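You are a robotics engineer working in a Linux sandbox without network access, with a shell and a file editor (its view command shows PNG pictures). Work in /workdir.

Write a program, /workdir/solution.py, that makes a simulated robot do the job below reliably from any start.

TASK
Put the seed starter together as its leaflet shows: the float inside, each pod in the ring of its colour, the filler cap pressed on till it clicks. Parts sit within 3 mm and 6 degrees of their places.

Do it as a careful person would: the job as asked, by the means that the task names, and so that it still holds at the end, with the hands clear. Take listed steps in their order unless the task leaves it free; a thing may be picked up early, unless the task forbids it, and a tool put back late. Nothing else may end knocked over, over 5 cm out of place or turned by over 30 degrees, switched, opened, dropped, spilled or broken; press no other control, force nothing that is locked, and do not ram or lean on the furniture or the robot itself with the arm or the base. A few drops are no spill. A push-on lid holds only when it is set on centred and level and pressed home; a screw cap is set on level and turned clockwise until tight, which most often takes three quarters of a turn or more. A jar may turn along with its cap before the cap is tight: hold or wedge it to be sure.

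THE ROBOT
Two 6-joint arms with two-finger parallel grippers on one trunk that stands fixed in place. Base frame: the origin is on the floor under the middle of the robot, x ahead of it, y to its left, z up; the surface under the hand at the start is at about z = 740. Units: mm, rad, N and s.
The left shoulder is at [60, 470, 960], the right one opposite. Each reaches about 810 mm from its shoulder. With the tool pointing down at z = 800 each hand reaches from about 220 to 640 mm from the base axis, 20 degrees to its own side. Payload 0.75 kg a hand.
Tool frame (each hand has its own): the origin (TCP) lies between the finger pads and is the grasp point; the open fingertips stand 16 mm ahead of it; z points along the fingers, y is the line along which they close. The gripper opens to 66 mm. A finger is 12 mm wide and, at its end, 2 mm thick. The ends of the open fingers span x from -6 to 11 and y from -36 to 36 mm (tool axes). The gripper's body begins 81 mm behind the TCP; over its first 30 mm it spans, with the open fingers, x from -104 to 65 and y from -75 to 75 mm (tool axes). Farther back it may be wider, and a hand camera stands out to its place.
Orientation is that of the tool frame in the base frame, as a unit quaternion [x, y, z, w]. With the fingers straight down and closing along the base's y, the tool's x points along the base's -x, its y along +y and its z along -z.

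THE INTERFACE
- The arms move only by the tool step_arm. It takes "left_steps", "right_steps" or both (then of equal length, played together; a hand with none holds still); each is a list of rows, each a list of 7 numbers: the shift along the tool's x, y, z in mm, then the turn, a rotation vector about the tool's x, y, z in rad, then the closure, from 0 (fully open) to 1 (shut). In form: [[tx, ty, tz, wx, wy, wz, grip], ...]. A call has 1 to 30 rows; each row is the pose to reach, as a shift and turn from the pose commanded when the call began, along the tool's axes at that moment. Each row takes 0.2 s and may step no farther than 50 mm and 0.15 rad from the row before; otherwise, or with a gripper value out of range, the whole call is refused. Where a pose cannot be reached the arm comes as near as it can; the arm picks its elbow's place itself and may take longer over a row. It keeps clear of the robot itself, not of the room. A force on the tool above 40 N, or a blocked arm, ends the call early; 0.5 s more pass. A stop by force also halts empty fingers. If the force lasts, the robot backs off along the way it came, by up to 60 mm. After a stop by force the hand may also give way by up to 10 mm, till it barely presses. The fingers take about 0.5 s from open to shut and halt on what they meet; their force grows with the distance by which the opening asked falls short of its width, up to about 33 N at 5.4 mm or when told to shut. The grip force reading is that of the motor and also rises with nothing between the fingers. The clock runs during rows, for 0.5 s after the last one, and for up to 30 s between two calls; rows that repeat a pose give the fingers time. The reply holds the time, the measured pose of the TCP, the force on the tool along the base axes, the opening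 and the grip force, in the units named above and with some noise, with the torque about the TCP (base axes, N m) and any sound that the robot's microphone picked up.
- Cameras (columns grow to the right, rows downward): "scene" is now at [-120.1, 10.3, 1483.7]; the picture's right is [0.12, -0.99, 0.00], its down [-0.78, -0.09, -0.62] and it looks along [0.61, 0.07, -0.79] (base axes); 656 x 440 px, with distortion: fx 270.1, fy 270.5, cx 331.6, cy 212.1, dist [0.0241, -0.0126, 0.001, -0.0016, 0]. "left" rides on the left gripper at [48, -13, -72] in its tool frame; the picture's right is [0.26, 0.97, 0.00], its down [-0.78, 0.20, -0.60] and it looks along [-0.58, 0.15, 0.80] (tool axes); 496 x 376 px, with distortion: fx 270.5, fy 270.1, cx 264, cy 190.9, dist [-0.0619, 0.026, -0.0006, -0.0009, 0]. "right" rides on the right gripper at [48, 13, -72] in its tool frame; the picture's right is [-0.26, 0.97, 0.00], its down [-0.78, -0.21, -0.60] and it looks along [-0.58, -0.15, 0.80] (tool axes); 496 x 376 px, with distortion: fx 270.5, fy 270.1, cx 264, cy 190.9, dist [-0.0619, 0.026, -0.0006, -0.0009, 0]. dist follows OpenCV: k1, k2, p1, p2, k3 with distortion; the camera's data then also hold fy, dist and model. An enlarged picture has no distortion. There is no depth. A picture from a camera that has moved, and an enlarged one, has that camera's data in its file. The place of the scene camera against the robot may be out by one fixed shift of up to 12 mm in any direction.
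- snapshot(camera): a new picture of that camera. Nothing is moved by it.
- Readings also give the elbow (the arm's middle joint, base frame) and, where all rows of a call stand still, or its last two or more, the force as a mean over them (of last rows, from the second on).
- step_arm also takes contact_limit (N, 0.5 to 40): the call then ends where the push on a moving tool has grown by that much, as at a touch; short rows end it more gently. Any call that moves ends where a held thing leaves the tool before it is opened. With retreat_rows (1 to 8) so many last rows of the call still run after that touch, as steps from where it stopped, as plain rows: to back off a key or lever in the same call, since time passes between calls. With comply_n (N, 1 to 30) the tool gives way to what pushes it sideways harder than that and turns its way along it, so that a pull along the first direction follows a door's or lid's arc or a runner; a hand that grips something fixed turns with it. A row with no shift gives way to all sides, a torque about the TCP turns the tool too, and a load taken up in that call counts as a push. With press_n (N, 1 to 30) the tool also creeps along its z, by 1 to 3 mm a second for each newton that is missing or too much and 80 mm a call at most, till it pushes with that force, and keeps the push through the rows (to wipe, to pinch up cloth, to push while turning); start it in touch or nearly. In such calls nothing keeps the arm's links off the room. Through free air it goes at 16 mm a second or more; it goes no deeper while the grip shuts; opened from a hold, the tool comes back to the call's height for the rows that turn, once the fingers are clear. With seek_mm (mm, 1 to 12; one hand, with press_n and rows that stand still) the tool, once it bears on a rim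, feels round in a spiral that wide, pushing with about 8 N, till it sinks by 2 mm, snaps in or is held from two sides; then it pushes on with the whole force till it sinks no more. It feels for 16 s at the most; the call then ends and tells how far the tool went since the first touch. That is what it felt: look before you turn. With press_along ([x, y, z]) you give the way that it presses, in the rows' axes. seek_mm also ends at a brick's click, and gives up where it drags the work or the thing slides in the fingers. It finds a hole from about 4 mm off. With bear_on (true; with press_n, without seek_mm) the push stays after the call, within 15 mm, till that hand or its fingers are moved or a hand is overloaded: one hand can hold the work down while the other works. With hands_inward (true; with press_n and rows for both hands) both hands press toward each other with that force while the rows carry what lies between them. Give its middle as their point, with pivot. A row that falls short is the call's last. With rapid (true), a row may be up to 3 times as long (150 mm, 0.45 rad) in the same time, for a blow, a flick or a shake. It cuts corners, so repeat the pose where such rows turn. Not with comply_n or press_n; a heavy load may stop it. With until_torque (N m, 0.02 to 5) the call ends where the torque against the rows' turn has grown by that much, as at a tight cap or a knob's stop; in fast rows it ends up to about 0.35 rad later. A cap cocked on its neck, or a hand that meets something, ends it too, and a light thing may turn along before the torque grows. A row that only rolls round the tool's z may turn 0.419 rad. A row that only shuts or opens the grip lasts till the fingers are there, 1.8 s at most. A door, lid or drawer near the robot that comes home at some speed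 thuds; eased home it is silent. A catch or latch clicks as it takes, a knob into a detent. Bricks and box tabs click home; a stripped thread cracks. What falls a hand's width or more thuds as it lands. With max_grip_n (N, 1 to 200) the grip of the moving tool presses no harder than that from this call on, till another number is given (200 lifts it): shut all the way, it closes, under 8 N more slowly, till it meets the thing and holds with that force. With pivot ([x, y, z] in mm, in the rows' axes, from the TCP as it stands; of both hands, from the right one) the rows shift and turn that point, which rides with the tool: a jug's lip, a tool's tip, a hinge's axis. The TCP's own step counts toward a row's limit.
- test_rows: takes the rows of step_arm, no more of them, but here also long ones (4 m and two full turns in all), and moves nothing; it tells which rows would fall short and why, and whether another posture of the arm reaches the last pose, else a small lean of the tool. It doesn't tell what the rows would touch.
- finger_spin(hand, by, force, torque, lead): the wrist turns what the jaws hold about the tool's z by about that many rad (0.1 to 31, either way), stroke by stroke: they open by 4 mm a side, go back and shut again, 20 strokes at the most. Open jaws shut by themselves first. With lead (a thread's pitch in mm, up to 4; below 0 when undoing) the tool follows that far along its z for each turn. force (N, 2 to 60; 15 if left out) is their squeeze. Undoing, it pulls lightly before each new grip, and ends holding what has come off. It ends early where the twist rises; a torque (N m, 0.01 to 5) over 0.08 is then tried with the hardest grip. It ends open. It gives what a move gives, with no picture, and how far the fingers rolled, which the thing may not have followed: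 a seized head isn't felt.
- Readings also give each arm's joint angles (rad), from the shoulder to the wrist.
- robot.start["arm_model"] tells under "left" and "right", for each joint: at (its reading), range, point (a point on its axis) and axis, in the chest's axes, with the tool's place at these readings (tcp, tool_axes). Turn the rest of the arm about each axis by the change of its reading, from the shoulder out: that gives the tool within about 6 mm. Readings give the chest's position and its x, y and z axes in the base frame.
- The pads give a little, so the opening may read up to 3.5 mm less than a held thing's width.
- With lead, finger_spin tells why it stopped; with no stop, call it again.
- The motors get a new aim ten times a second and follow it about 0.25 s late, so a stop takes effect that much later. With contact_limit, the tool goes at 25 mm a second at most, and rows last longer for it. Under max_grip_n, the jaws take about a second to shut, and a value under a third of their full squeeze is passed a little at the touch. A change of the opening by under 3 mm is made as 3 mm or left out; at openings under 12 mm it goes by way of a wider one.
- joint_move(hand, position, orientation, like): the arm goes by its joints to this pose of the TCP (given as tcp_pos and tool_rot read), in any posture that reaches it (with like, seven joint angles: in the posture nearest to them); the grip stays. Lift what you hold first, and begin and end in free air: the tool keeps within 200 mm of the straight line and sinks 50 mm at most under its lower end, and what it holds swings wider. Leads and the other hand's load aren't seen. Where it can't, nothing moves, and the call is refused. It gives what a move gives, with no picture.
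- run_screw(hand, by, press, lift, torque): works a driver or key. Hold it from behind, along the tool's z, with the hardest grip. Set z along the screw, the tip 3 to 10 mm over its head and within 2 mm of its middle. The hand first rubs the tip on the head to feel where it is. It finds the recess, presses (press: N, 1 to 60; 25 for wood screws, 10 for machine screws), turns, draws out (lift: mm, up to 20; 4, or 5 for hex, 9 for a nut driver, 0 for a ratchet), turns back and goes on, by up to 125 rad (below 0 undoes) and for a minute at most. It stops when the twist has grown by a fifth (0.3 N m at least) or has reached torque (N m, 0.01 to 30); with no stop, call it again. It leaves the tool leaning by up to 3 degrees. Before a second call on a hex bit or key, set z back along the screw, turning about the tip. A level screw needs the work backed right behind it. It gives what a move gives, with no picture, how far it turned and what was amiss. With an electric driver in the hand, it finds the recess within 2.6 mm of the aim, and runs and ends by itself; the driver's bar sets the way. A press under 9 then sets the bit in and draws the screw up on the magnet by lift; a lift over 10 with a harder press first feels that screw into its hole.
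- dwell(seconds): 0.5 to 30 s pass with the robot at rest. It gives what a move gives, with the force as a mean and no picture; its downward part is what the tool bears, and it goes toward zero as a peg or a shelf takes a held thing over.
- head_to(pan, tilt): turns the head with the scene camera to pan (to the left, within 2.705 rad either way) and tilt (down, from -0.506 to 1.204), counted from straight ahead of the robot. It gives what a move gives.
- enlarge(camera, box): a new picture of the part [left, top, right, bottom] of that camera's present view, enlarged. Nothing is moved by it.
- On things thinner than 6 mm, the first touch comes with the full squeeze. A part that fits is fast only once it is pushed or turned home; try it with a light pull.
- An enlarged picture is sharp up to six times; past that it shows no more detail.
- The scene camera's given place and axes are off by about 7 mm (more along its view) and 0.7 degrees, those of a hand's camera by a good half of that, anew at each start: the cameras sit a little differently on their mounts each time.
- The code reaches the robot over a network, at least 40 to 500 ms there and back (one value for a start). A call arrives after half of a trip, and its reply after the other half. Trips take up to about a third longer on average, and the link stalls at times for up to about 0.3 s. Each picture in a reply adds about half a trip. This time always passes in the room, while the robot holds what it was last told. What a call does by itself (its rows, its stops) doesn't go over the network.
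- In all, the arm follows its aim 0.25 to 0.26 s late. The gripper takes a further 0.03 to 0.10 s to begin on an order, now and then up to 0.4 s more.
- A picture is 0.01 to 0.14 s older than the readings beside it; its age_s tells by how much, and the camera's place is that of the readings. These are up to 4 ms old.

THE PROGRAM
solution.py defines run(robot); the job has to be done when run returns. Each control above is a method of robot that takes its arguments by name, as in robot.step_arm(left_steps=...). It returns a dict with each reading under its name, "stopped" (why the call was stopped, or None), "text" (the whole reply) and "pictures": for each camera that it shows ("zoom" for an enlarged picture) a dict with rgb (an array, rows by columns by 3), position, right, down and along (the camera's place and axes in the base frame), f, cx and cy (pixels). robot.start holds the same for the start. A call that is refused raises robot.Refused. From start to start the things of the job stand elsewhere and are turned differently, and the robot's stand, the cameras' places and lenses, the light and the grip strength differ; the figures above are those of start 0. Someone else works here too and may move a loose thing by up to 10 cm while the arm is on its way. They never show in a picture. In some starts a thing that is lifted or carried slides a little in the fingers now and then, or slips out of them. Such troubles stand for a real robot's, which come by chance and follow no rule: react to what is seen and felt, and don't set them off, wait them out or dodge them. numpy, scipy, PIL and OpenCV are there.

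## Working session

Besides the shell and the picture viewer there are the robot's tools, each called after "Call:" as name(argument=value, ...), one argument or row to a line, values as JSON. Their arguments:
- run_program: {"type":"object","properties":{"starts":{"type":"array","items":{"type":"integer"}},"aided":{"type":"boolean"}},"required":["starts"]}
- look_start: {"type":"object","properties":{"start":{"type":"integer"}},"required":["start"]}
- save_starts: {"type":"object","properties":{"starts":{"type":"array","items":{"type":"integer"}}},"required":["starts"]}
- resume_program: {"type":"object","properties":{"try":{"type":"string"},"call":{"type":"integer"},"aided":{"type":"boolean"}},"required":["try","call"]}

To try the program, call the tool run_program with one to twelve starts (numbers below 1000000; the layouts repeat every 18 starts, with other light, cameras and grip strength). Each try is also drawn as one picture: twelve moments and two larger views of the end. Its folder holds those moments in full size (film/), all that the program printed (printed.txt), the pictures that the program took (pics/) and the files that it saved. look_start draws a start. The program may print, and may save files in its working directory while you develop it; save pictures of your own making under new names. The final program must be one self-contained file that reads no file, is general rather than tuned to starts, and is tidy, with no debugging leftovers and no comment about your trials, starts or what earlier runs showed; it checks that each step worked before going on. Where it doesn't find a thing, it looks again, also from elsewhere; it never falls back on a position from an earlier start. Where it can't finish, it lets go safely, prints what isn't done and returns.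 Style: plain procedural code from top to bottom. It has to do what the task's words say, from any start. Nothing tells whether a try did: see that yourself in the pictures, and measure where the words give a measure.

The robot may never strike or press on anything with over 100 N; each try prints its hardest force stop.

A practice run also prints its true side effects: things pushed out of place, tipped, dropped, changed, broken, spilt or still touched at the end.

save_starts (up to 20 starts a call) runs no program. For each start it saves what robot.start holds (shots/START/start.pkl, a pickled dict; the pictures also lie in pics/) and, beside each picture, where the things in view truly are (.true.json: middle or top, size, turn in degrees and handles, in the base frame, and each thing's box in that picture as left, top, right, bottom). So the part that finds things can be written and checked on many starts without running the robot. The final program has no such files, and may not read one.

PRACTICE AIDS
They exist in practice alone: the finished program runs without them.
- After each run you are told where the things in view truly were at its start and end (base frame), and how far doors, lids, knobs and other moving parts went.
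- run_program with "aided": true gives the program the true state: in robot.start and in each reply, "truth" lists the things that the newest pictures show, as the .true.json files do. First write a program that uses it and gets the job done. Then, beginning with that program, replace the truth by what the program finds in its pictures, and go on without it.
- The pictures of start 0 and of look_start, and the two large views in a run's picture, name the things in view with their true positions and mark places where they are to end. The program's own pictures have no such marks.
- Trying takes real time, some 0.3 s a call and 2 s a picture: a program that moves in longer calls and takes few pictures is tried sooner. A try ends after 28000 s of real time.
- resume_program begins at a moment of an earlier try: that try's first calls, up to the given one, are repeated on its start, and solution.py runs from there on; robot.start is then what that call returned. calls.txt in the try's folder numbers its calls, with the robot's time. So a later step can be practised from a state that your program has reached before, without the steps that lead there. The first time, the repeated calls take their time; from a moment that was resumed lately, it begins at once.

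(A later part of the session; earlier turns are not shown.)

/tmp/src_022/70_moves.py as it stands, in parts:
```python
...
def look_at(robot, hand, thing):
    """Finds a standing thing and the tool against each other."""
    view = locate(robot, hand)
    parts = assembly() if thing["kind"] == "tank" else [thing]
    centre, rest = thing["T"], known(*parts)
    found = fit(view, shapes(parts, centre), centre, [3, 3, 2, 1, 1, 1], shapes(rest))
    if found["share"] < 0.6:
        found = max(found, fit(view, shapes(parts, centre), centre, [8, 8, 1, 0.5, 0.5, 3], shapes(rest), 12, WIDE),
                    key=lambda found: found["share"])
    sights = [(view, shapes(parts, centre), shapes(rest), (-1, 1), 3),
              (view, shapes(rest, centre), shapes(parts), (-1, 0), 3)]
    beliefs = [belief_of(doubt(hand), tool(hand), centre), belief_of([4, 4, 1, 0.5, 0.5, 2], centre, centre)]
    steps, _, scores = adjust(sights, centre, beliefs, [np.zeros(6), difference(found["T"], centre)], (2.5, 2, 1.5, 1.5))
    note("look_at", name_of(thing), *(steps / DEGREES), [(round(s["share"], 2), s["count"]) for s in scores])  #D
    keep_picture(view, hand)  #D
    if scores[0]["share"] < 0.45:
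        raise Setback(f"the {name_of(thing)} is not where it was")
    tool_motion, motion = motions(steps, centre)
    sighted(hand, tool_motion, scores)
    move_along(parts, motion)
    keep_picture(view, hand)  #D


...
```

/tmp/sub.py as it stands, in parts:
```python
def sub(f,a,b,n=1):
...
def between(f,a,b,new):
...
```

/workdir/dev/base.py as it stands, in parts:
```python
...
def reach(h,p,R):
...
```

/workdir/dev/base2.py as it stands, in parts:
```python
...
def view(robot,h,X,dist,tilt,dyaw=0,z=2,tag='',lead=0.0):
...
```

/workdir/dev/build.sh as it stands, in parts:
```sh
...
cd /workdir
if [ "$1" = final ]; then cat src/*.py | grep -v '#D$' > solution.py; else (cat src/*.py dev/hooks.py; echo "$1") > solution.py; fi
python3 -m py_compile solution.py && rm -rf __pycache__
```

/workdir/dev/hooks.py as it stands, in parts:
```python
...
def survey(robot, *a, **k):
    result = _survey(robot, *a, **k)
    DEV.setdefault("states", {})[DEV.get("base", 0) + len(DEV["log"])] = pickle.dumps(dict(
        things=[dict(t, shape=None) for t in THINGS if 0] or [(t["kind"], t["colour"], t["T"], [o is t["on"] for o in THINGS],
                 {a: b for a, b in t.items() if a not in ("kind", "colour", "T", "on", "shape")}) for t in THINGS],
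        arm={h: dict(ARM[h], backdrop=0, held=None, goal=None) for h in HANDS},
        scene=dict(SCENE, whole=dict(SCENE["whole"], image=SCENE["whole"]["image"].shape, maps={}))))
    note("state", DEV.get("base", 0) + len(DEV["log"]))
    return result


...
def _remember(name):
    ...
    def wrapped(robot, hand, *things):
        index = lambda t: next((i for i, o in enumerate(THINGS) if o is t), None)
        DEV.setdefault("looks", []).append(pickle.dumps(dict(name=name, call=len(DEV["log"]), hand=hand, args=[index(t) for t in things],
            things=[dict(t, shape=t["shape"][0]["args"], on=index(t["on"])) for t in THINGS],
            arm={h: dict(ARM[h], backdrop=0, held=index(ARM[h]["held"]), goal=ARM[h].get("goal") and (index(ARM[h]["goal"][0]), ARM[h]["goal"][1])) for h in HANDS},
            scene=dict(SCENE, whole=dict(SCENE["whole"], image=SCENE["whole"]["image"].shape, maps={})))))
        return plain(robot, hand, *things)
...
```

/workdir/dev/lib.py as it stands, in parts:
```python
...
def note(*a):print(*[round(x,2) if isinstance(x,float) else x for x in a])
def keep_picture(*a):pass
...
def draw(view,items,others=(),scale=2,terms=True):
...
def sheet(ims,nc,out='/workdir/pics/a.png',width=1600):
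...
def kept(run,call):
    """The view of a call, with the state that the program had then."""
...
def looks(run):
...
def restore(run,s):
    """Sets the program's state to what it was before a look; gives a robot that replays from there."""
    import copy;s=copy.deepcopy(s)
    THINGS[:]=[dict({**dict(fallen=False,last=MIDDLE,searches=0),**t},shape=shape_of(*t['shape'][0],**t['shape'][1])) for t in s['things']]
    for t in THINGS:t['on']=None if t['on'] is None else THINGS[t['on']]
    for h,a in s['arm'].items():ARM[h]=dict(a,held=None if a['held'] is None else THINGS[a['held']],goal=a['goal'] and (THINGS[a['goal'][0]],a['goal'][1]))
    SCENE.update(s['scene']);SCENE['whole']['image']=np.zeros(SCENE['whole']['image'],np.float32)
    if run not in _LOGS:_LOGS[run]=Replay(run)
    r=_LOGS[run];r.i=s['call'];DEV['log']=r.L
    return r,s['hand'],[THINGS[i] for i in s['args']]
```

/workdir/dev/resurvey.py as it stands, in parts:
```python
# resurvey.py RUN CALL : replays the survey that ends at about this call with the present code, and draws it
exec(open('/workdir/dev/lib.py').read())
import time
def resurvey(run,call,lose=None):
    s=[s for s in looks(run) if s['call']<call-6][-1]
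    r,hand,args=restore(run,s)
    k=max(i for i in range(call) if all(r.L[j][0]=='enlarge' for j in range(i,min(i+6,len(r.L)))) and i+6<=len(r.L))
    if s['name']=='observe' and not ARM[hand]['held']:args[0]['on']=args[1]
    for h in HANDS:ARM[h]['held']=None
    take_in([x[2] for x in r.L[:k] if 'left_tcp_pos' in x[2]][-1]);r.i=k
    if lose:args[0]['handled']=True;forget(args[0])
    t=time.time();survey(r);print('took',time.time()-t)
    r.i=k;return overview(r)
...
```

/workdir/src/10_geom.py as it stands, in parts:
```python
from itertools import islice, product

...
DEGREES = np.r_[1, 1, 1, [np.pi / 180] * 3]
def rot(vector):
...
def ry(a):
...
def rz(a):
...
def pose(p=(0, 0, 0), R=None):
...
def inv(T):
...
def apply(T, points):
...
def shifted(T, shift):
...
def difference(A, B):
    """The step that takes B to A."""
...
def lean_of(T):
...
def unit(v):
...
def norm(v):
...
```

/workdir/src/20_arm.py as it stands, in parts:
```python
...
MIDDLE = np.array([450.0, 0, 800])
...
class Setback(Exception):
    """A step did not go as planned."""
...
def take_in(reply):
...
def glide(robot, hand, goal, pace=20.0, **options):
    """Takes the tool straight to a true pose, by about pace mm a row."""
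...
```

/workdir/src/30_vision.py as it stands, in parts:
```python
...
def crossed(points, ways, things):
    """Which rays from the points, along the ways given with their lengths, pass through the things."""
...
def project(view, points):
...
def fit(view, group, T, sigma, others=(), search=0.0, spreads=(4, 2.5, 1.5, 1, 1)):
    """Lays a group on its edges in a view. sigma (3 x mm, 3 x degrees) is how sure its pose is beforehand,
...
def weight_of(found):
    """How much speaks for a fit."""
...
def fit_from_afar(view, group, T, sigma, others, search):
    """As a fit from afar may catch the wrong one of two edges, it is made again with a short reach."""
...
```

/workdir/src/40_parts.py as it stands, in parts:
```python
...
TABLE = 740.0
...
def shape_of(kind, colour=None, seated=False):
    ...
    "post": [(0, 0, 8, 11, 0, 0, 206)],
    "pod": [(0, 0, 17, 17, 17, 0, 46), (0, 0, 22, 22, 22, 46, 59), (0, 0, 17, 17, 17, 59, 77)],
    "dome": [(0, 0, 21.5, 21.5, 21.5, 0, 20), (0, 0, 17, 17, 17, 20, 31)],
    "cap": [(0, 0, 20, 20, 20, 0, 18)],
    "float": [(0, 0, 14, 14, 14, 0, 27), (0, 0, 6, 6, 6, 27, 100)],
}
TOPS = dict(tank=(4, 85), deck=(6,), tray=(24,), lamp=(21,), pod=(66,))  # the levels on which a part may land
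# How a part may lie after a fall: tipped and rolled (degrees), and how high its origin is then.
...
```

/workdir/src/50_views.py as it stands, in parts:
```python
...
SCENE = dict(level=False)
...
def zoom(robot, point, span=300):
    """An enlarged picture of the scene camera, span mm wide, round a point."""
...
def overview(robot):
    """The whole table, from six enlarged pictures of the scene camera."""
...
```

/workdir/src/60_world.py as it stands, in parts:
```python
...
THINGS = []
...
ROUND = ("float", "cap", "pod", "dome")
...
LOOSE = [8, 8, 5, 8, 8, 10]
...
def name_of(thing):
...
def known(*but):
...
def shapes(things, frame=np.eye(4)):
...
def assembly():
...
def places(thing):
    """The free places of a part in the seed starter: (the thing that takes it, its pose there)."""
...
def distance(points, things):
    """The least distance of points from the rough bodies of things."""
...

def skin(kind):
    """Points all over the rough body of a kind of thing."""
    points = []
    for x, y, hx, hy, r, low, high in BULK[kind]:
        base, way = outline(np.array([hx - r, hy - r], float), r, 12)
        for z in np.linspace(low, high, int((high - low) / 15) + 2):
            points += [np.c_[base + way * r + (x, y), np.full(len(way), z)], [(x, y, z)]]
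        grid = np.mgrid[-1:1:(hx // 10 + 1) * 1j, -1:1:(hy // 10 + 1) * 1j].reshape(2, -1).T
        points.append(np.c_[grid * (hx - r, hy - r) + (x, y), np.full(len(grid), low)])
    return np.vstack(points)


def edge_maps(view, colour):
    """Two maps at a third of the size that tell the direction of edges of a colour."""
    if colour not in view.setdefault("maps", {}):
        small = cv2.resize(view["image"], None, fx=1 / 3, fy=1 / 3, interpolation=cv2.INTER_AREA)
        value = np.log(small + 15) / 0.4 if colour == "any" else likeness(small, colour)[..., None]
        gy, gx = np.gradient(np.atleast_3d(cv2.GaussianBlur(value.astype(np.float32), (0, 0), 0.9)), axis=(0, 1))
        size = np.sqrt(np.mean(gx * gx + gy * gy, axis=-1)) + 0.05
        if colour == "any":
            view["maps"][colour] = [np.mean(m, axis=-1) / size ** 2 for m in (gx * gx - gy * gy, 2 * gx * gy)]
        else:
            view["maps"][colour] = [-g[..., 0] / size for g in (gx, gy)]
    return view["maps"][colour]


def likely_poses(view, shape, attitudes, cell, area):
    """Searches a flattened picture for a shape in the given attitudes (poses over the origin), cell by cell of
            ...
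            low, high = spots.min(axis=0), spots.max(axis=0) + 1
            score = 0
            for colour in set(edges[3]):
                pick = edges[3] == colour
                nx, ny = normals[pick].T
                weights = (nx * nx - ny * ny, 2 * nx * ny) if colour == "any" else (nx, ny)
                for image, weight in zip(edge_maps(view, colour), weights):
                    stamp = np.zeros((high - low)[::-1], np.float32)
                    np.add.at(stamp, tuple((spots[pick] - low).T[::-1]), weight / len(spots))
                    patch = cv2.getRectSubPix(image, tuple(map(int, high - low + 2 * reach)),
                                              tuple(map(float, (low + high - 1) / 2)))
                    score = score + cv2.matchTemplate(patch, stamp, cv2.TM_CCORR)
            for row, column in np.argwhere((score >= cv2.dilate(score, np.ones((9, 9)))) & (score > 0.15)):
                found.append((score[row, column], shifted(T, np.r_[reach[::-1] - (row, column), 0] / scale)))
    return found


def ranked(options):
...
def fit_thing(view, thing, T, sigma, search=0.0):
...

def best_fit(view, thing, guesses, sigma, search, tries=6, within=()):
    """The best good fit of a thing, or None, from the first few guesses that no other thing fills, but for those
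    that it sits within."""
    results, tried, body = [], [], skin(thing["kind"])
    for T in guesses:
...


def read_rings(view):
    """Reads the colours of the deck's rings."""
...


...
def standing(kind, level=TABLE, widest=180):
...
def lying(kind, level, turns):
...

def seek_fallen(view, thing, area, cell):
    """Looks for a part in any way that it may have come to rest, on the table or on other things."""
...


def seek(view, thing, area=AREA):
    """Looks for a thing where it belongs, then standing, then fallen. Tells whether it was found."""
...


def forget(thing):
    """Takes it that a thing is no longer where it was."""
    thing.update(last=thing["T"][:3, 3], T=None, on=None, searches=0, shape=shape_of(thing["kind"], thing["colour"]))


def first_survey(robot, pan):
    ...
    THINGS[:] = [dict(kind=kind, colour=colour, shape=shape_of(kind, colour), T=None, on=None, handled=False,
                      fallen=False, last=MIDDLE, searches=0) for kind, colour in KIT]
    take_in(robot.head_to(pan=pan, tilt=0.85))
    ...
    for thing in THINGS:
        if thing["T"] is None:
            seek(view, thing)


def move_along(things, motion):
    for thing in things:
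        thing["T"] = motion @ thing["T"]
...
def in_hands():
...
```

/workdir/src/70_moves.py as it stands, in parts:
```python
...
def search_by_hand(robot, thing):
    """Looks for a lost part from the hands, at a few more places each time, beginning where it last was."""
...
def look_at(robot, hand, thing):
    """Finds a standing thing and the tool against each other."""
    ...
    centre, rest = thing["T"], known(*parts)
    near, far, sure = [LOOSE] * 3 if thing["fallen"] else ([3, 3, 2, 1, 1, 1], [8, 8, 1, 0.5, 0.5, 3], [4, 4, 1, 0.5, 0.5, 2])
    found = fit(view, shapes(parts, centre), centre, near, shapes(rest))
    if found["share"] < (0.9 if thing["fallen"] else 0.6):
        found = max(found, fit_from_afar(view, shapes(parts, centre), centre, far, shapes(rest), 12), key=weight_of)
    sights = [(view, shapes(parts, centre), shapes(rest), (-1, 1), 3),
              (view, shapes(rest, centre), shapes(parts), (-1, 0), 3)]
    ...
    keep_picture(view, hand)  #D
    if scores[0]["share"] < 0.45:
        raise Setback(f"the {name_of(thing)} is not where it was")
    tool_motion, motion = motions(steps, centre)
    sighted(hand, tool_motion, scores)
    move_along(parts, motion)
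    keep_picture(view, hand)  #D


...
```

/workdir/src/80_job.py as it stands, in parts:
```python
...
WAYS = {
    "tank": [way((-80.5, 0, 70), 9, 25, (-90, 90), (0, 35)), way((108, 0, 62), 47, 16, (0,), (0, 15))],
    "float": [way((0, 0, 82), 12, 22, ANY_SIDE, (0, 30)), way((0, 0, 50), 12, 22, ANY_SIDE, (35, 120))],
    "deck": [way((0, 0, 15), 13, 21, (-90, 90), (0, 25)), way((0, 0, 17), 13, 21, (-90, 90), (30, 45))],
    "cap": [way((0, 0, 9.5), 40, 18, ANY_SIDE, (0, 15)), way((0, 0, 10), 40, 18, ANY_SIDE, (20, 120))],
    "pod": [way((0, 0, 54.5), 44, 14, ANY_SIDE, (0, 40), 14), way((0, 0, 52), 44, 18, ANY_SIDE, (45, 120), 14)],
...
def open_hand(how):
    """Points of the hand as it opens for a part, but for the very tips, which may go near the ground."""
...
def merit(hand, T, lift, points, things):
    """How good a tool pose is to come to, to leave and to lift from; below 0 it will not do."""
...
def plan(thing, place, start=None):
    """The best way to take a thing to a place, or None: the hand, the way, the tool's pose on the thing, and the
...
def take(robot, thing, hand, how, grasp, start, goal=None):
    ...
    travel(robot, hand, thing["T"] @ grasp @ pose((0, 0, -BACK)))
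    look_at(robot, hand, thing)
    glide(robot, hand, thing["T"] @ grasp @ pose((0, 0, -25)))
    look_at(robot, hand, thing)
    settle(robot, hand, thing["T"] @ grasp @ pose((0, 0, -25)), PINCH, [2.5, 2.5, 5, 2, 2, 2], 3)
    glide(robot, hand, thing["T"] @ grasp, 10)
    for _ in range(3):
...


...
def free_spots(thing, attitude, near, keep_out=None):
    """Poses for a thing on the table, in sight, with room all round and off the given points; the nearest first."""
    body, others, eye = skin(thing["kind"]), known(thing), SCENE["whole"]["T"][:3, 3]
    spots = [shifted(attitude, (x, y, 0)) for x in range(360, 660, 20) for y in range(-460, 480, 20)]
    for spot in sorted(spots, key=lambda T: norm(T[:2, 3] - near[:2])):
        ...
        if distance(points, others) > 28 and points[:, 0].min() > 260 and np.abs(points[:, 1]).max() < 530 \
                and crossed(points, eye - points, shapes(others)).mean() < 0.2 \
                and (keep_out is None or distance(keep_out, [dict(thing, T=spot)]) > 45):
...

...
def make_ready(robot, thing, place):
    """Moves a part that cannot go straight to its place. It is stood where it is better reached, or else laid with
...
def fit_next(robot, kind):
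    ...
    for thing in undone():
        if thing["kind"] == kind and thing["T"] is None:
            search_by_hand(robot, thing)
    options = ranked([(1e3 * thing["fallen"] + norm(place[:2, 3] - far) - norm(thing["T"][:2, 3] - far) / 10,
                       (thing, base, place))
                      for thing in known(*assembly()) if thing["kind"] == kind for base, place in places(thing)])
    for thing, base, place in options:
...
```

```bash
cd /workdir; python3 - <<'E'
exec(open('/tmp/sub.py').read())
sub('40_parts.py','''    "pod": [(0, 0, 17, 17, 17, 0, 46), (0, 0, 22, 22, 22, 46, 59), (0, 0, 17, 17, 17, 59, 77)],
    "dome": [(0, 0, 21.5, 21.5, 21.5, 0, 20), (0, 0, 17, 17, 17, 20, 31)],''','''    "pod": [(0, 0, 15, 15, 15, 0, 77), (0, 0, 18, 18, 18, 25, 64), (0, 0, 22, 22, 22, 46, 59)],
    "dome": [(0, 0, 21.5, 21.5, 21.5, 0, 21), (0, 0, 16, 16, 16, 0, 31)],''')
sub('40_parts.py','''(0, 0, 6, 6, 6, 27, 100)]''','''(0, 0, 6, 6, 6, 0, 100)]''')
between('60_world.py','def best_fit','def read_rings','''def middle_of(kind, T):
    return apply(T, skin(kind).mean(axis=0))


def vacant(view, thing, T, within):
    """Whether a thing can be at T: no other fills that room, but for those that it sits within, and none of its
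    own kind shows at that place of the picture."""
    kind, eye = thing["kind"], view["T"][:3, 3]
    ray = unit(middle_of(kind, T) - eye)
    return distance(apply(T, skin(kind)), known(thing, *within)) > -9 and all(
        norm(np.cross(middle_of(kind, other["T"]) - eye, ray)) > 14 for other in known(thing) if other["kind"] == kind)


def best_fit(view, thing, guesses, sigma, search, tries=6, within=()):
    """The best good fit of a thing, or None, from the first few guesses that are vacant."""
    results, tried = [], []
    for T in guesses:
        if len(tried) < tries and all(norm(difference(T, other) / DEGREES) > 9 for other in tried) \\
                and vacant(view, thing, T, within):
            tried.append(T)
            found = fit_thing(view, thing, T, sigma, search)
            if found["good"] and vacant(view, thing, found["T"], within):
                results.append(found)
                if found["share"] > 0.85 and tries < 10:
                    break
    return max(results, key=weight_of, default=None)


''')
sub('60_world.py','''def skin(kind):''','''@cache
def skin(kind):''')
sub('10_geom.py','from itertools import','from functools import cache\nfrom itertools import')
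E
python3 --version; python3 dev/resurvey.py 022_start42 487
```

```text
Python 3.13.15
lost from its seat dome 0.18
found dome [687.87 347.41 780.81] [ 0.98 -0.18  0.01] -10.65 0.71 15 0.5 True
took 4.59097695350647
[('tank', True), ('tray', True), ('post', True), ('lamp', True), ('dome', True), ('dome', True), ('dome', True), ('dome', True)]
```

```bash
cd /workdir; cat > /tmp/t5.py <<'E'
__name__='x'
exec(open('/workdir/dev/resurvey.py').read())
_ft=fit_thing
def fit_thing(view,thing,T,sigma,search=0):
    f=_ft(view,thing,T,sigma,search)
    if sigma is LOOSE:print('  ',T[:3,3].round(0),T[:3,2].round(1),'->',f['T'][:3,3].round(0),f['T'][:3,2].round(2),'%.2f %d %.2f w%.2f'%(f['share'],f['visible'],f['strength'],weight_of(f)))
    return f
v=resurvey(sys.argv[1],int(sys.argv[2]),len(sys.argv)>3)
im=draw(v,shapes(known()),scale=2)
sheet([im[500:1650,500:2500]],1,width=1600)
E
python3 /tmp/t5.py 022_start42 487
```

```text
lost from its seat dome 0.18
   [687. 348. 782.] [ 1.  -0.2  0. ] -> [688. 347. 781.] [ 0.98 -0.18  0.01] 0.71 21 0.50 w2.28
   [687. 351. 782.] [ 0.9 -0.3  0. ] -> [686. 349. 781.] [ 0.97 -0.24  0.03] 0.50 32 0.36 w2.01
   [439. 162. 765.] [ 0.3 -0.9  0. ] -> [437. 160. 764.] [ 0.29 -0.96 -0.04] 0.81 11 0.40 w1.34
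   [438. 163. 761.] [ 0.6 -0.8  0. ] -> [440. 162. 762.] [ 0.6  -0.8  -0.06] 0.80 13 0.41 w1.47
   [447. 166. 761.] [-0.2 -1.   0. ] -> [442. 159. 759.] [-0.11 -0.99  0.02] 0.86 8 0.46 w1.30
   [444. 146. 761.] [0. 1. 0.] -> [441. 147. 761.] [-0.02  1.   -0.01] 0.88 10 0.40 w1.25
   [687. 351. 782.] [ 0.9 -0.5  0. ] -> [687. 350. 781.] [ 0.89 -0.46  0.01] 0.44 21 0.29 w1.35
   [436. 162. 765.] [ 0.5 -0.9  0. ] -> [437. 161. 765.] [ 0.56 -0.83 -0.02] 0.77 13 0.41 w1.46
   [447. 163. 761.] [-0. -1.  0.] -> [442. 163. 760.] [-0.04 -1.   -0.03] 0.89 11 0.43 w1.43
   [447. 166. 761.] [-0.3 -0.9  0. ] -> [446. 161. 761.] [-0.33 -0.94 -0.01] 0.84 8 0.39 w1.09
   [445. 148. 765.] [-0.3  0.9  0. ] -> [447. 147. 765.] [-0.4   0.92 -0.03] 0.65 8 0.28 w0.80
   [448. 148. 765.] [-0.5  0.9  0. ] -> [448. 148. 765.] [-0.54  0.84 -0.02] 0.75 8 0.32 w0.89
   [690. 353. 782.] [ 0.8 -0.6  0. ] -> [688. 352. 780.] [ 0.82 -0.57  0.05] 0.56 22 0.36 w1.70
   [374. 149. 846.] [ 0.5 -0.9  0. ] -> [375. 148. 846.] [ 0.39 -0.92 -0.08] 0.86 19 0.43 w1.89
   [379. 150. 844.] [ 0.3 -0.9  0. ] -> [378. 147. 843.] [ 0.28 -0.96 -0.06] 0.86 17 0.43 w1.76
   [451. 148. 765.] [-0.6  0.8  0. ] -> [447. 148. 763.] [-0.65  0.76 -0.01] 0.68 8 0.29 w0.82
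   [433. 161. 765.] [ 0.8 -0.6  0. ] -> [435. 160. 765.] [ 0.76 -0.65 -0.01] 0.73 14 0.35 w1.32
   [368. 144. 844.] [ 0.9 -0.5  0. ] -> [368. 144. 844.] [ 0.86 -0.5   0.04] 0.67 23 0.30 w1.46
   [374. 147. 844.] [ 0.6 -0.8  0. ] -> [374. 146. 844.] [ 0.68 -0.73 -0.07] 0.50 20 0.26 w1.15
   [441. 146. 761.] [0.2 1.  0. ] -> [440. 147. 761.] [ 0.09  1.   -0.04] 0.87 10 0.42 w1.33
found dome [687.87 347.41 780.81] [ 0.98 -0.18  0.01] -10.65 0.71 15 0.5 True
took 4.416192293167114
```

```bash
cd /workdir; python3 - <<'E'
exec(open('/tmp/sub.py').read())
sub('60_world.py','''        size = np.sqrt(np.mean(gx * gx + gy * gy, axis=-1)) + 0.05
''','''        size = (np.sqrt(np.mean(gx * gx + gy * gy, axis=-1)) + 0.05) / view.get("changed", 1)
''')
sub('60_world.py','''np.add.at(stamp, tuple((spots[pick] - low).T[::-1]), weight / len(spots))''','''np.add.at(stamp, tuple((spots[pick] - low).T[::-1]), weight / len(spots))''')
sub('60_world.py','''                found.append((score[row, column], shifted(T, np.r_[reach[::-1] - (row, column), 0] / scale)))''','''                found.append((score[row, column] * len(spots) ** 0.5,
                              shifted(T, np.r_[reach[::-1] - (row, column), 0] / scale)))''')
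between('60_world.py','def seek_fallen','def seek(view','''def changes(view, before):
    """A flattened picture in which those edges count most that an earlier one from the same eye did not show."""
    if before is None or norm(view["T"] - before["T"]) > 1:
        return view
    now, then = [np.log(cv2.resize(v["image"], None, fx=1 / 3, fy=1 / 3, interpolation=cv2.INTER_AREA) + 15)
                 for v in (view, before)]
    change = cv2.dilate(np.abs(now - then - np.median(now - then, axis=(0, 1))).max(axis=-1), np.ones((3, 3)))
    return dict(view, maps={}, changed=np.clip(change / 0.25, 0.2, 1))


def seek_fallen(view, thing, area, cell):
    """Looks for a part in any way that it may have come to rest: on the table, on other things, or askew at
    its seat."""
    kind, grounds, guesses = thing["kind"], [(TABLE, area)], []
    for other in known(thing, *in_hands()):
        corners = apply(other["T"], skin(other["kind"]))
        grounds += [(other["T"][2, 3] + top, np.c_[corners.min(axis=0), corners.max(axis=0)][:2])
                    for top in TOPS.get(other["kind"], ())]
    news, turns = changes(view, thing["before"]), np.radians(np.arange(0, 360, 10 if kind in ROUND else 4))
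    for level, area in grounds:
        guesses += likely_poses(news, thing["shape"], standing(kind, level) + lying(kind, level, turns), cell, area)
    results = [best_fit(view, thing, ranked(guesses), LOOSE, 5, 20)]
    for base, place in places(thing):
        if norm(place[:3, 3] - thing["last"]) < 60:
            askew = [place @ pose(R=rz(turn)) @ pose((aside, 0, 4), ry(tilt)) @ pose(R=rz(-turn))
                     for turn in np.arange(0, 6.2, 0.78) for aside, tilt in ((5, -0.2), (16, 0.4))]
            results.append(best_fit(view, thing, askew, LOOSE, 5, 16, assembly()))
    return max((found for found in results if found and found["count"] > 18), key=weight_of, default=None)


''')
sub('60_world.py','''    thing.update(last=thing["T"][:3, 3], T=None, on=None, searches=0, shape=shape_of(thing["kind"], thing["colour"]))''','''    thing.update(last=thing["T"][:3, 3], before=SCENE["overview"], T=None, on=None, searches=0,
                 shape=shape_of(thing["kind"], thing["colour"]))''')
sub('60_world.py','''fallen=False, last=MIDDLE, searches=0)''','''fallen=False, last=MIDDLE, before=None, searches=0, disproved=[])''')
sub('60_world.py','''    results, tried = [], []
    for T in guesses:
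        if len(tried) < tries and all(norm(difference(T, other) / DEGREES) > 9 for other in tried) \\
                and vacant(view, thing, T, within):
            tried.append(T)
            found = fit_thing(view, thing, T, sigma, search)
            if found["good"] and vacant(view, thing, found["T"], within):
''','''    results, tried = [], []
    for T in guesses:
        if len(tried) < tries and unlike(T, tried) and vacant(view, thing, T, within):
            tried.append(T)
            found = fit_thing(view, thing, T, sigma, search)
            if found["good"] and unlike(found["T"], thing["disproved"]) and vacant(view, thing, found["T"], within):
''')
sub('60_world.py','''def best_fit(''','''def unlike(T, poses):
    return all(norm(difference(T, other) / DEGREES) > 9 for other in poses)


def best_fit(''')
sub('60_world.py','''        if thing["T"] is None:
            seek(view, thing)


''','''        if thing["T"] is None:
            seek(view, thing)
    SCENE["overview"] = view


''')
s=open('/workdir/src/60_world.py').read()
open('/workdir/src/60_world.py','w').write(s.rstrip()+'\n    SCENE["overview"] = view\n')
sub('40_parts.py',''', lamp=(21,), pod=(66,))''',''', lamp=(21,))''')
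sub('70_moves.py','''    if scores[0]["share"] < 0.45:
''','''    if scores[0]["share"] < 0.45:
        if thing["fallen"]:
            thing["disproved"].append(centre)
            forget(thing)
''')
sub('dev/lib.py','''dict(fallen=False,last=MIDDLE,searches=0)''','''dict(fallen=False,last=MIDDLE,searches=0,before=None,disproved=[])''')
sub('dev/hooks.py','''things=[dict(t, shape=t["shape"][0]["args"], on=index(t["on"])) for t in THINGS],''','''things=[dict(t, before=None, shape=t["shape"][0]["args"], on=index(t["on"])) for t in THINGS],''')
sub('dev/hooks.py','''scene=dict(SCENE, whole''','''scene=dict(SCENE, overview=None, whole''',0)
sub('dev/hooks.py','''if a not in ("kind", "colour", "T", "on", "shape")}) for t in THINGS],''','''if a not in ("kind", "colour", "T", "on", "shape", "before")} | dict(before=None)) for t in THINGS],''')
sub('dev/resurvey.py','''    take_in([x[2]''','''    k0=max(i for i in range(k-6) if all(r.L[j][0]=='enlarge' for j in range(i,i+6)))
    take_in([x[2] for x in r.L[:k0] if 'left_tcp_pos' in x[2]][-1]);r.i=k0;SCENE['overview']=overview(r)
    take_in([x[2]''')
E
python3 /tmp/t5.py 022_start42 487
```

```text
lost from its seat dome 0.18
   [449. 158. 743.] [0. 0. 1.] -> [451. 155. 744.] [ 0.01 -0.05  1.  ] 0.75 15 0.36 w1.39
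   [446. 157. 773.] [ 0.  0. -1.] -> [447. 153. 774.] [-0.04  0.02 -1.  ] 0.80 15 0.38 w1.46
   [447. 166. 761.] [-0.3 -0.9  0. ] -> [446. 161. 761.] [-0.33 -0.94 -0.01] 0.84 8 0.39 w1.09
   [436. 162. 765.] [ 0.5 -0.9  0. ] -> [437. 161. 765.] [ 0.56 -0.83 -0.02] 0.77 13 0.41 w1.46
   [439. 162. 765.] [ 0.3 -0.9  0. ] -> [437. 160. 764.] [ 0.29 -0.96 -0.04] 0.81 11 0.40 w1.34
   [451. 148. 765.] [-0.6  0.8  0. ] -> [447. 148. 763.] [-0.65  0.76 -0.01] 0.68 8 0.29 w0.82
   [447. 166. 761.] [-0.2 -1.   0. ] -> [442. 159. 759.] [-0.11 -0.99  0.02] 0.86 8 0.46 w1.30
   [447. 163. 761.] [-0. -1.  0.] -> [442. 163. 760.] [-0.04 -1.   -0.03] 0.89 11 0.43 w1.43
   [433. 161. 765.] [ 0.8 -0.6  0. ] -> [435. 160. 765.] [ 0.76 -0.65 -0.01] 0.73 14 0.35 w1.32
   [446. 166. 765.] [-0.5 -0.9  0. ] -> [450. 163. 766.] [-0.51 -0.86  0.01] 0.67 9 0.37 w1.10
   [433. 152. 765.] [1.  0.2 0. ] -> [432. 151. 764.] [ 0.99  0.15 -0.  ] 0.70 17 0.34 w1.38
   [438. 163. 761.] [ 0.6 -0.8  0. ] -> [440. 162. 762.] [ 0.6  -0.8  -0.06] 0.80 13 0.41 w1.47
   [453. 149. 761.] [-0.8  0.6  0. ] -> [448. 155. 761.] [-0.78  0.63 -0.02] 0.90 6 0.36 w0.89
   [448. 148. 765.] [-0.5  0.9  0. ] -> [448. 148. 765.] [-0.54  0.84 -0.02] 0.75 8 0.32 w0.89
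   [451. 163. 761.] [-0.6 -0.8  0. ] -> [455. 163. 763.] [-0.63 -0.78  0.01] 0.88 8 0.48 w1.37
   [452. 163. 765.] [-0.8 -0.6  0. ] -> [455. 163. 766.] [-0.72 -0.7   0.02] 0.88 8 0.47 w1.34
   [433. 152. 765.] [0.9 0.3 0. ] -> [433. 149. 764.] [ 0.96  0.28 -0.03] 0.56 18 0.28 w1.20
   [445. 148. 765.] [-0.3  0.9  0. ] -> [447. 147. 765.] [-0.4   0.92 -0.03] 0.65 8 0.28 w0.80
   [430. 155. 765.] [ 1.  -0.2  0. ] -> [432. 155. 765.] [ 0.97 -0.24 -0.02] 0.75 17 0.36 w1.48
   [456. 155. 761.] [-1.   0.2  0. ] -> [457. 157. 762.] [-0.99  0.16 -0.  ] 1.00 4 0.44 w0.88
   [365. 138. 839.] [-0.1 -0.2  1. ] -> [370. 137. 841.] [-0.09 -0.11  0.99] 0.66 40 0.36 w2.27
   [370. 148. 839.] [0.2 0.4 0.9] -> [368. 142. 838.] [0.11 0.38 0.92] 0.44 32 0.29 w1.64
   [361. 138. 839.] [ 0.1 -0.2  1. ] -> [367. 137. 841.] [ 0.06 -0.11  0.99] 0.61 40 0.34 w2.13
   [358. 149. 839.] [-0.1  0.4  0.9] -> [361. 142. 839.] [-0.14  0.4   0.91] 0.26 43 0.17 w1.13
   [358. 136. 839.] [ 0.2 -0.1  1. ] -> [365. 135. 842.] [ 0.12 -0.01  0.99] 0.54 44 0.31 w2.04
   [349. 141. 839.] [-0.3  0.2  0.9] -> [362. 142. 844.] [-0.28  0.15  0.95] 0.27 36 0.17 w1.03
   [358. 132. 840.] [0.2 0.1 1. ] -> [363. 134. 841.] [0.22 0.03 0.97] 0.53 37 0.29 w1.74
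   [347. 129. 840.] [-0.4 -0.1  0.9] -> [359. 132. 843.] [-0.3  -0.07  0.95] 0.34 40 0.21 w1.35
   [360. 129. 840.] [0.1 0.2 1. ] -> [366. 134. 841.] [0.09 0.08 0.99] 0.54 46 0.31 w2.14
   [355. 119. 840.] [-0.2 -0.3  0.9] -> [365. 131. 844.] [-0.16 -0.3   0.94] 0.25 40 0.15 w0.97
   [364. 129. 840.] [-0.1  0.2  1. ] -> [367. 132. 840.] [0.   0.17 0.98] 0.60 45 0.34 w2.26
   [367. 118. 840.] [ 0.1 -0.4  0.9] -> [367. 134. 840.] [ 0.04 -0.37  0.93] 0.40 46 0.19 w1.30
   [367. 131. 840.] [-0.2  0.1  1. ] -> [371. 136. 840.] [-0.12 -0.06  0.99] 0.70 40 0.37 w2.33
   [377. 126. 840.] [ 0.3 -0.2  0.9] -> [372. 137. 839.] [ 0.34 -0.03  0.94] 0.67 30 0.35 w1.92
   [368. 135. 840.] [-0.2 -0.   1. ] -> [371. 136. 840.] [-0.17 -0.06  0.98] 0.62 40 0.32 w2.04
   [378. 138. 840.] [0.4 0.1 0.9] -> [371. 136. 839.] [0.52 0.07 0.85] 0.79 28 0.41 w2.15
found dome [370.63 136.   840.13] [-0.12 -0.06  0.99] 62.81 0.7 27 0.37 True
took 4.59254789352417
```

```bash
cd /workdir; grep -o '"pod dome"[^}]*' -m3 runs/022_start42/printed.txt | head -3; cat > /tmp/t6.py <<'E'
exec(open('/workdir/dev/lib.py').read())
run='022_start42'
ims=[]
for call in (478,479,511,512):
    try:v,items=kept(run,call)
    except Exception as e:print(call,e);continue
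    if not items:continue
    k=min(range(len(items)),key=lambda i:norm(items[i][1][:3,3]-(358,133,836)))
    others=items[:k]+items[k+1:];shape=shape_of('dome')
    T0=pose((370.6,136,840));mid=np.array([0,0,15.]);res=[]
    for tilt in (0,25,50):
        for a in np.arange(0,360,45) if tilt else [0]:
            T=pose(apply(T0,mid),rot(np.radians(tilt)*np.array([np.cos(np.radians(a)),np.sin(np.radians(a)),0])))@pose(-mid)
            f=fit_from_afar(v,[(shape,pose())],T,LOOSE,others,6);res.append(f)
    res.sort(key=lambda f:-weight_of(f))
    print(call)
    for f in res[:5]:print('  ',f['T'][:3,3].round(0),f['T'][:3,2].round(2),'%.2f %d %.2f w%.2f'%(f['share'],f['visible'],f['strength'],weight_of(f)))
    im=draw(v,[(shape,res[0]['T'])],others,scale=3)
    c=(project(v,apply(res[0]['T'],mid))*3).astype(int);ims.append(im[max(c[1]-200,0):c[1]+200,max(c[0]-200,0):c[0]+200])
sheet(ims,4)
E
python3 /tmp/t6.py
```

```text
478
   [369. 135. 842.] [0.62 0.14 0.78] 0.99 101 0.66 w6.67
   [367. 135. 845.] [0.62 0.14 0.77] 0.98 100 0.66 w6.65
   [368. 135. 842.] [0.61 0.14 0.78] 0.97 94 0.65 w6.26
   [385. 138. 841.] [-0.63 -0.08  0.77] 0.72 106 0.36 w3.70
   [383. 139. 843.] [-0.56 -0.21  0.8 ] 0.74 77 0.41 w3.59
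479
   [370. 135. 841.] [0.61 0.14 0.78] 0.91 83 0.62 w5.65
   [369. 133. 841.] [0.63 0.18 0.76] 0.91 69 0.59 w4.90
   [370. 134. 841.] [0.62 0.15 0.77] 0.89 72 0.58 w4.90
   [368. 125. 842.] [0.41 0.47 0.79] 0.42 73 0.25 w2.15
   [368. 117. 849.] [-0.56  0.06  0.82] 0.49 80 0.22 w1.99
511
   [371. 136. 840.] [0. 0. 1.] 0.00 0 0.00 w0.00
   [371. 142. 841.] [ 0.   -0.42  0.91] 0.00 0 0.00 w0.00
   [366. 140. 841.] [ 0.3  -0.3   0.91] 0.00 0 0.00 w0.00
   [364. 136. 841.] [ 0.42 -0.    0.91] 0.00 0 0.00 w0.00
   [366. 132. 841.] [0.3  0.3  0.91] 0.00 0 0.00 w0.00
512
   [375. 140. 839.] [ 0.01 -0.4   0.91] 0.56 40 0.23 w1.42
   [370. 137. 841.] [ 0.27 -0.27  0.92] 0.59 34 0.24 w1.42
   [379. 128. 844.] [-0.29  0.3   0.91] 0.46 35 0.24 w1.42
   [374. 123. 847.] [0.11 0.71 0.7 ] 0.49 31 0.25 w1.38
   [378. 141. 839.] [-0.19 -0.41  0.89] 0.56 39 0.22 w1.38
```

```bash
cd /workdir; python3 - <<'E'
exec(open('/tmp/sub.py').read())
sub('60_world.py','''def forget(thing):''','''def best_attitude(view, thing, tilts, search):
    """The best fit of a fallen part in a close picture, tried from the given tilts off its supposed attitude."""
    kind = thing["kind"]
    middle = pose(middle_of(kind, pose()))
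    swings = [tilt * rz(turn)[0] for tilt in np.radians(tilts) for turn in np.arange(0, 6.2, 0.78) if kind in ROUND]
    guesses = [thing["T"] @ middle @ pose(R=rot(swing)) @ inv(middle) for swing in [np.zeros(3), *swings]]
    best = fit_thing(view, thing, thing["T"], LOOSE, search)
    if best["share"] < 0.85:
        best = max((fit_thing(view, thing, T, LOOSE, search) for T in guesses), key=weight_of)
    note("attitude", name_of(thing), best["T"][:3, 3], best["T"][:3, 2], best["share"], best["visible"])  #D
    return best


def examine(robot, thing):
    """Looks closely at how a fallen part lies."""
    view = zoom(robot, middle_of(thing["kind"], thing["T"]), 300)
    found = best_attitude(view, thing, (25, 50, 90, 130, 170), 6)
    if found["good"] and found["count"] > 40:
        thing["T"] = found["T"]
    keep_picture(view)  #D


def forget(thing):''')
sub('70_moves.py','''    near, far, sure = [LOOSE] * 3 if thing["fallen"] else ([3, 3, 2, 1, 1, 1], [8, 8, 1, 0.5, 0.5, 3], [4, 4, 1, 0.5, 0.5, 2])
    found = fit(view, shapes(parts, centre), centre, near, shapes(rest))
    if found["share"] < (0.9 if thing["fallen"] else 0.6):
        found = max(found, fit_from_afar(view, shapes(parts, centre), centre, far, shapes(rest), 12), key=weight_of)
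''','''    found = fit(view, shapes(parts, centre), centre, [3, 3, 2, 1, 1, 1], shapes(rest))
    if thing["fallen"]:
        found = best_attitude(view, thing, (25, 50), 15)
    elif found["share"] < 0.6:
        moved = fit_from_afar(view, shapes(parts, centre), centre, [8, 8, 1, 0.5, 0.5, 3], shapes(rest), 12)
        found = max(found, moved, key=weight_of)
    sure = LOOSE if thing["fallen"] else [4, 4, 1, 0.5, 0.5, 2]
''')
sub('80_job.py','''    look_at(robot, hand, thing)
    glide(robot, hand, thing["T"] @ grasp @ pose((0, 0, -25)))
''','''    look_at(robot, hand, thing)
    if merit(hand, thing["T"] @ grasp, 0, open_hand(how), known(thing)) < -4:
        raise Setback(f"the {name_of(thing)} has to be taken in another way")
    glide(robot, hand, thing["T"] @ grasp @ pose((0, 0, -25)))
''')
sub('80_job.py','''        if thing["kind"] == kind and thing["T"] is None:
            search_by_hand(robot, thing)
''','''        if thing["kind"] == kind and thing["T"] is None:
            search_by_hand(robot, thing)
        if thing["kind"] == kind and thing["T"] is not None and thing["fallen"]:
            examine(robot, thing)
''')
E
python3 /tmp/t5.py 021_start27 249 lose; sed -n 275,290p runs/021_start27/notes.txt | cut -c1-150
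```

```text
assembly [-0.06 -0.03  0.04  0.    0.03 -0.01] 0.77 0.77 1.01 False
lost from its seat post 0.05
[233 296s] look_at red pod [-0.6 -0.4 0.1 -0.2 0.2 0.1] [-0.5 -0.3 0.3 -0.0 0.0 0.0] ((0.77 157) (0.67 212))
[233 296s]   settle [-0.3 0.7 2.8 0.4 -0.2 -0.1]
[235 299s] locate 1 [1.6 0.5] [-0.2 -0.1 -0.2 -0.0 0.1 -0.1] 0.77 390
[235 299s] look_at red pod [0.0 -0.2 -0.2 -0.2 -0.0 -0.0] [0.0 -0.2 -0.2 -0.2 -0.0 -0.0] ((0.80 200) (0.74 188))
[235 299s]   settle [-1.1 0.3 1.8 0.2 -0.1 0.4]
[236 300s]   settle [-1.6 -0.1 0.6 -0.6 -0.1 -0.2]
[237 301s]   settle [-0.2 -0.5 0.6 -0.8 -0.5 -0.2]
[238 303s] shut red pod 43.00 12.30
[239 304s] travel right [357.6 121.8 914.9] height 1079.81 spare -1.39 (9 11)
[240 308s] !! step_arm stopped in row 6 (right hand): the held thing left the tool; the commanded pose is now the measured one (stopped in row 6 (righ
[240 308s] SETBACK the right arm was stopped: stopped in row 6 (right hand): the held thing left the tool; the commanded pose is now the measured one
[242 310s] travel right [460.2 -481.1 1047.1] height 951.77 spare 0 (113 252)
[249 313s] assembly [-0.0 -0.0 0.0 0.0 0.0 -0.0] 0.81 0.81 False
[249 313s]   seated ((deck 1.00 244) (cap 0.98 42) (post 0.05 137) (float 1.00 17))
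[249 313s] state 249
[249 313s] ===== podTraceback (most recent call last):
  File "/tmp/t5.py", line 8, in <module>
    v=resurvey(sys.argv[1],int(sys.argv[2]),len(sys.argv)>3)
  File "<string>", line 14, in resurvey
  File "/workdir/src/60_world.py", line 389, in survey
    seek(view, thing)
    ~~~~^^^^^^^^^^^^^
  File "/workdir/src/60_world.py", line 270, in seek
    for base, place in places(thing) if thing["handled"] else []:
                                        ~~~~~^^^^^^^^^^^
KeyError: 'handled'
```

```bash
cd /workdir; sed -i 's/dict(fallen=False,last=MIDDLE/dict(handled=False,fallen=False,last=MIDDLE/' dev/lib.py; python3 /tmp/t5.py 021_start27 249 lose
```

```text
assembly [-0.06 -0.03  0.04  0.    0.03 -0.01] 0.77 0.77 1.01 False
lost from its seat post 0.05
found post [ 627.75 -421.54  746.57] [0. 0. 1.] -2.03 0.93 103 0.57 False
   [401. -75. 758.] [ 1.  -0.2  0.2] -> [394. -80. 756.] [ 0.98 -0.04  0.2 ] 0.45 22 0.30 w1.40
   [ 424. -125.  758.] [0.5 0.9 0.2] -> [ 427. -125.  759.] [0.5  0.87 0.02] 0.65 23 0.41 w1.98
   [ 433. -128.  758.] [0.3 0.9 0.2] -> [ 429. -125.  757.] [0.27 0.92 0.3 ] 0.56 25 0.34 w1.72
   [403. -67. 754.] [ 0.9 -0.3  0.2] -> [407. -52. 754.] [ 0.67 -0.62  0.42] 0.83 23 0.52 w2.49
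   [412. -52. 758.] [ 0.8 -0.6  0.2] -> [407. -51. 756.] [ 0.64 -0.63  0.45] 0.76 25 0.48 w2.40
   [398. -84. 758.] [1.  0.  0.2] -> [399. -85. 758.] [ 0.97 -0.03  0.22] 0.42 24 0.27 w1.34
   [407. -61. 758.] [ 0.9 -0.5  0.2] -> [405. -52. 757.] [ 0.64 -0.61  0.46] 0.80 25 0.50 w2.51
   [ 401. -102.  758.] [0.9 0.3 0.2] -> [392. -94. 755.] [0.95 0.2  0.24] 0.47 17 0.30 w1.23
   [421. -44. 754.] [ 0.6 -0.8  0.2] -> [412. -50. 751.] [ 0.64 -0.67  0.39] 0.79 24 0.51 w2.50
   [346. -43. 838.] [ 0.8 -0.6  0.2] -> [341. -45. 837.] [ 0.59 -0.61  0.53] 0.26 71 0.16 w1.36
   [ 418. -122.  758.] [0.6 0.8 0.2] -> [ 426. -125.  760.] [0.5  0.87 0.02] 0.65 23 0.41 w1.98
   [ 365. -119.  839.] [0.3 0.9 0.2] -> [ 363. -116.  838.] [0.35 0.91 0.21] 0.17 88 0.11 w1.01
   [337. -52. 839.] [ 0.9 -0.5  0.2] -> [339. -44. 839.] [ 0.58 -0.61  0.53] 0.28 97 0.18 w1.76
   [329. -67. 839.] [ 1.  -0.2  0.2] -> [330. -65. 839.] [ 0.98 -0.14  0.15] 0.20 65 0.12 w0.98
   [398. -93. 758.] [1.  0.2 0.2] -> [392. -87. 756.] [0.98 0.08 0.18] 0.48 21 0.31 w1.42
   [476. -76. 754.] [-0.9 -0.5  0.2] -> [473. -79. 753.] [-0.87 -0.45  0.2 ] 0.95 20 0.62 w2.79
   [ 358. -116.  839.] [0.5 0.9 0.2] -> [ 362. -117.  840.] [0.42 0.9  0.11] 0.23 64 0.14 w1.15
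   [ 438. -127.  758.] [0.2 1.  0.2] -> [ 431. -125.  756.] [0.3  0.93 0.23] 0.52 25 0.33 w1.63
   [351. -38. 838.] [ 0.6 -0.8  0.2] -> [340. -45. 836.] [ 0.59 -0.6   0.54] 0.26 70 0.16 w1.38
   [329. -75. 839.] [1.  0.  0.2] -> [332. -66. 839.] [ 0.99 -0.13  0.11] 0.22 65 0.13 w1.06
found red pod [472.76 -78.7  753.13] [-0.87 -0.45  0.2 ] -152.18 0.95 19 0.62 True
took 5.400969743728638
```

```bash
cd /workdir; python3 - <<'E'
exec(open('/tmp/sub.py').read())
sub('60_world.py','''    return max((found for found in results if found and found["count"] > 18), key=weight_of, default=None)
''','''    found = max(results, key=weight_of)
    if found and hidden(view, thing, found["T"]) > 0.4:
        thing["last"] = middle_of(kind, found["T"])
        return None
    return found if found and found["count"] > 18 else None
''')
sub('60_world.py','''def vacant(''','''def hidden(view, thing, T):
    """The share of a thing at T that other things would hide."""
    points = apply(T, skin(thing["kind"]))
    return crossed(points, view["T"][:3, 3] - points, shapes(known(thing))).mean()


def vacant(''')
sub('80_job.py','''    body, others, eye = skin(thing["kind"]), known(thing), SCENE["whole"]["T"][:3, 3]
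''','''    body, others = skin(thing["kind"]), known(thing)
''')
sub('80_job.py','''crossed(points, eye - points, shapes(others)).mean() < 0.2''','''hidden(SCENE["whole"], thing, spot) < 0.2''')
E
python3 dev/resurvey.py 021_start27 249 lose
cat > /tmp/t7.py <<'E'
exec(open('/workdir/dev/lib.py').read())
import time
run='022_start42'
L=looks(run)
def state(kind):
    s=[s for s in L if s['name']=='look_at' and s['things'][s['args'][0]]['kind']==kind][0]
    r,hand,(thing,)=restore(run,s);return thing
def carry(robot,thing,spot,planned):print('   CARRY to',spot[:3,3].round(),spot[:3,2].round(2),planned['hand']);thing['T']=spot;thing['fallen']=lean_of(spot)>0.5
def note(*a):pass
rng=np.random.default_rng(int(sys.argv[1]))
for kind in sys.argv[2].split(','):
  for trial in range(int(sys.argv[3])):
    thing=state(kind);base,place=places(thing)[0]
    while True:
        att=lying(kind,TABLE,[rng.uniform(0,6.28)]);att=att[rng.integers(len(att))]
        T=shifted(att,(rng.uniform(380,680),rng.uniform(-480,-60),0))
        if distance(apply(T,skin(kind)),known(thing))>2:break
    thing.update(T=T,fallen=True);t=time.time()
    print(kind,T[:3,3].round(),T[:3,2].round(2),'room %.0f'%distance(apply(T,skin(kind)),known(thing)))
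    for step in range(4):
        p=plan(thing,place)
        if p:print('   SEAT',p['hand'],WAYS[kind].index(p['how']),round(np.degrees(np.pi-lean_of(p['grasp']))),'%.0fs'%(time.time()-t));break
        if not make_ready(None,thing,place):print('   STUCK %.0fs'%(time.time()-t));break
E
python3 /tmp/t7.py 1 pod,dome 8 > /tmp/o1.txt & python3 /tmp/t7.py 2 float,post 8; wait; cat /tmp/o1.txt
```

```text
assembly [-0.06 -0.03  0.04  0.    0.03 -0.01] 0.77 0.77 1.01 False
lost from its seat post 0.05
found post [ 627.75 -421.54  746.57] [0. 0. 1.] -2.03 0.93 103 0.57 False
took 5.415724992752075
[('tank', True), ('tray', True), ('post', True), ('lamp', True), ('pod', False), ('pod', True), ('pod', True), ('pod', True), ('pod', True), ('pod', True), ('dome', True), ('dome', True), ('dome', True), ('dome', True), ('dome', True), ('dome', True)]
float [ 470. -138.  756.] [-0.07  0.99 -0.1 ] room 45
   CARRY to [ 480. -400.  756.] [-0.95 -0.3  -0.1 ] right
   CARRY to [ 460. -340.  740.] [0. 0. 1.] right
   SEAT right 0 5 12s
float [ 436. -335.  756.] [-0.77  0.63 -0.1 ] room 27
   CARRY to [ 460. -340.  740.] [0. 0. 1.] right
   SEAT right 0 5 4s
float [ 412. -436.  756.] [-0.35 -0.93 -0.1 ] room 63
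   CARRY to [ 460. -340.  740.] [0. 0. 1.] right
   SEAT right 0 5 4s
float [ 558. -118.  756.] [-0.99 -0.1  -0.1 ] room 28
   CARRY to [ 460. -340.  740.] [0. 0. 1.] right
   SEAT right 0 5 4s
float [ 649. -129.  756.] [-0.96  0.27 -0.1 ] room 4
   CARRY to [ 460. -340.  740.] [0. 0. 1.] right
   SEAT right 0 5 4s
float [ 434. -226.  756.] [ 0.47  0.88 -0.1 ] room 22
   CARRY to [ 460. -340.  740.] [0. 0. 1.] right
   SEAT right 0 5 4s
float [531. -86. 756.] [-0.73 -0.68 -0.1 ] room 44
   CARRY to [ 460. -340.  740.] [0. 0. 1.] right
   SEAT right 0 5 4s
float [ 552. -221.  756.] [ 0.   -0.99 -0.1 ] room 12
   CARRY to [ 460. -340.  740.] [0. 0. 1.] right
   SEAT right 0 5 4s
post [ 448. -191.  751.] [-1.   -0.04  0.  ] room 71
   STUCK 2s
post [ 393. -356.  751.] [-0.94 -0.34  0.  ] room 178
   STUCK 2s
post [ 384. -355.  748.] [ 0.9  -0.44  0.  ] room 32
   SEAT right 1 60 0s
post [ 628. -434.  751.] [1.   0.06 0.  ] room 16
   STUCK 1s
post [ 424. -392.  751.] [-0.99 -0.15  0.  ] room 148
   STUCK 1s
post [ 471. -222.  748.] [-0.93  0.37  0.  ] room 19
   STUCK 3s
post [ 549. -156.  751.] [0.26 0.97 0.  ] room 17
   STUCK 1s
post [502. -71. 751.] [ 0.26 -0.97  0.  ] room 11
   SEAT right 3 60 0s
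pod [ 503. -249.  754.] [ 0.46 -0.87  0.17] room 13
   CARRY to [ 440. -340.  740.] [0. 0. 1.] right
   SEAT right 0 35 4s
pod [ 420. -311.  754.] [-0.94  0.29  0.17] room 19
   SEAT right 0 40 0s
pod [ 459. -165.  754.] [0.28 0.94 0.17] room 30
   CARRY to [ 440. -340.  740.] [0. 0. 1.] right
   SEAT right 0 35 4s
pod [526. -68. 754.] [-0.19  0.97  0.17] room 54
   SEAT left 0 40 0s
pod [ 572. -122.  754.] [0.91 0.38 0.17] room 13
   CARRY to [ 480. -400.  754.] [-0.94 -0.3   0.17] right
   CARRY to [ 440. -340.  740.] [0. 0. 1.] right
   SEAT right 0 35 9s
pod [ 437. -143.  754.] [ 0.23 -0.96  0.17] room 12
   SEAT right 0 40 1s
pod [582. -94. 754.] [0.97 0.15 0.17] room 37
   CARRY to [ 480. -400.  754.] [-0.94 -0.3   0.17] right
   CARRY to [ 440. -340.  740.] [0. 0. 1.] right
   SEAT right 0 35 9s
pod [ 434. -314.  754.] [-0.36 -0.92  0.17] room 15
   SEAT right 0 40 0sTraceback (most recent call last):
  File "/tmp/t7.py", line 13, in <module>
    thing=state(kind);base,place=places(thing)[0]
                                 ~~~~~~~~~~~~~^^^
IndexError: list index out of range
```

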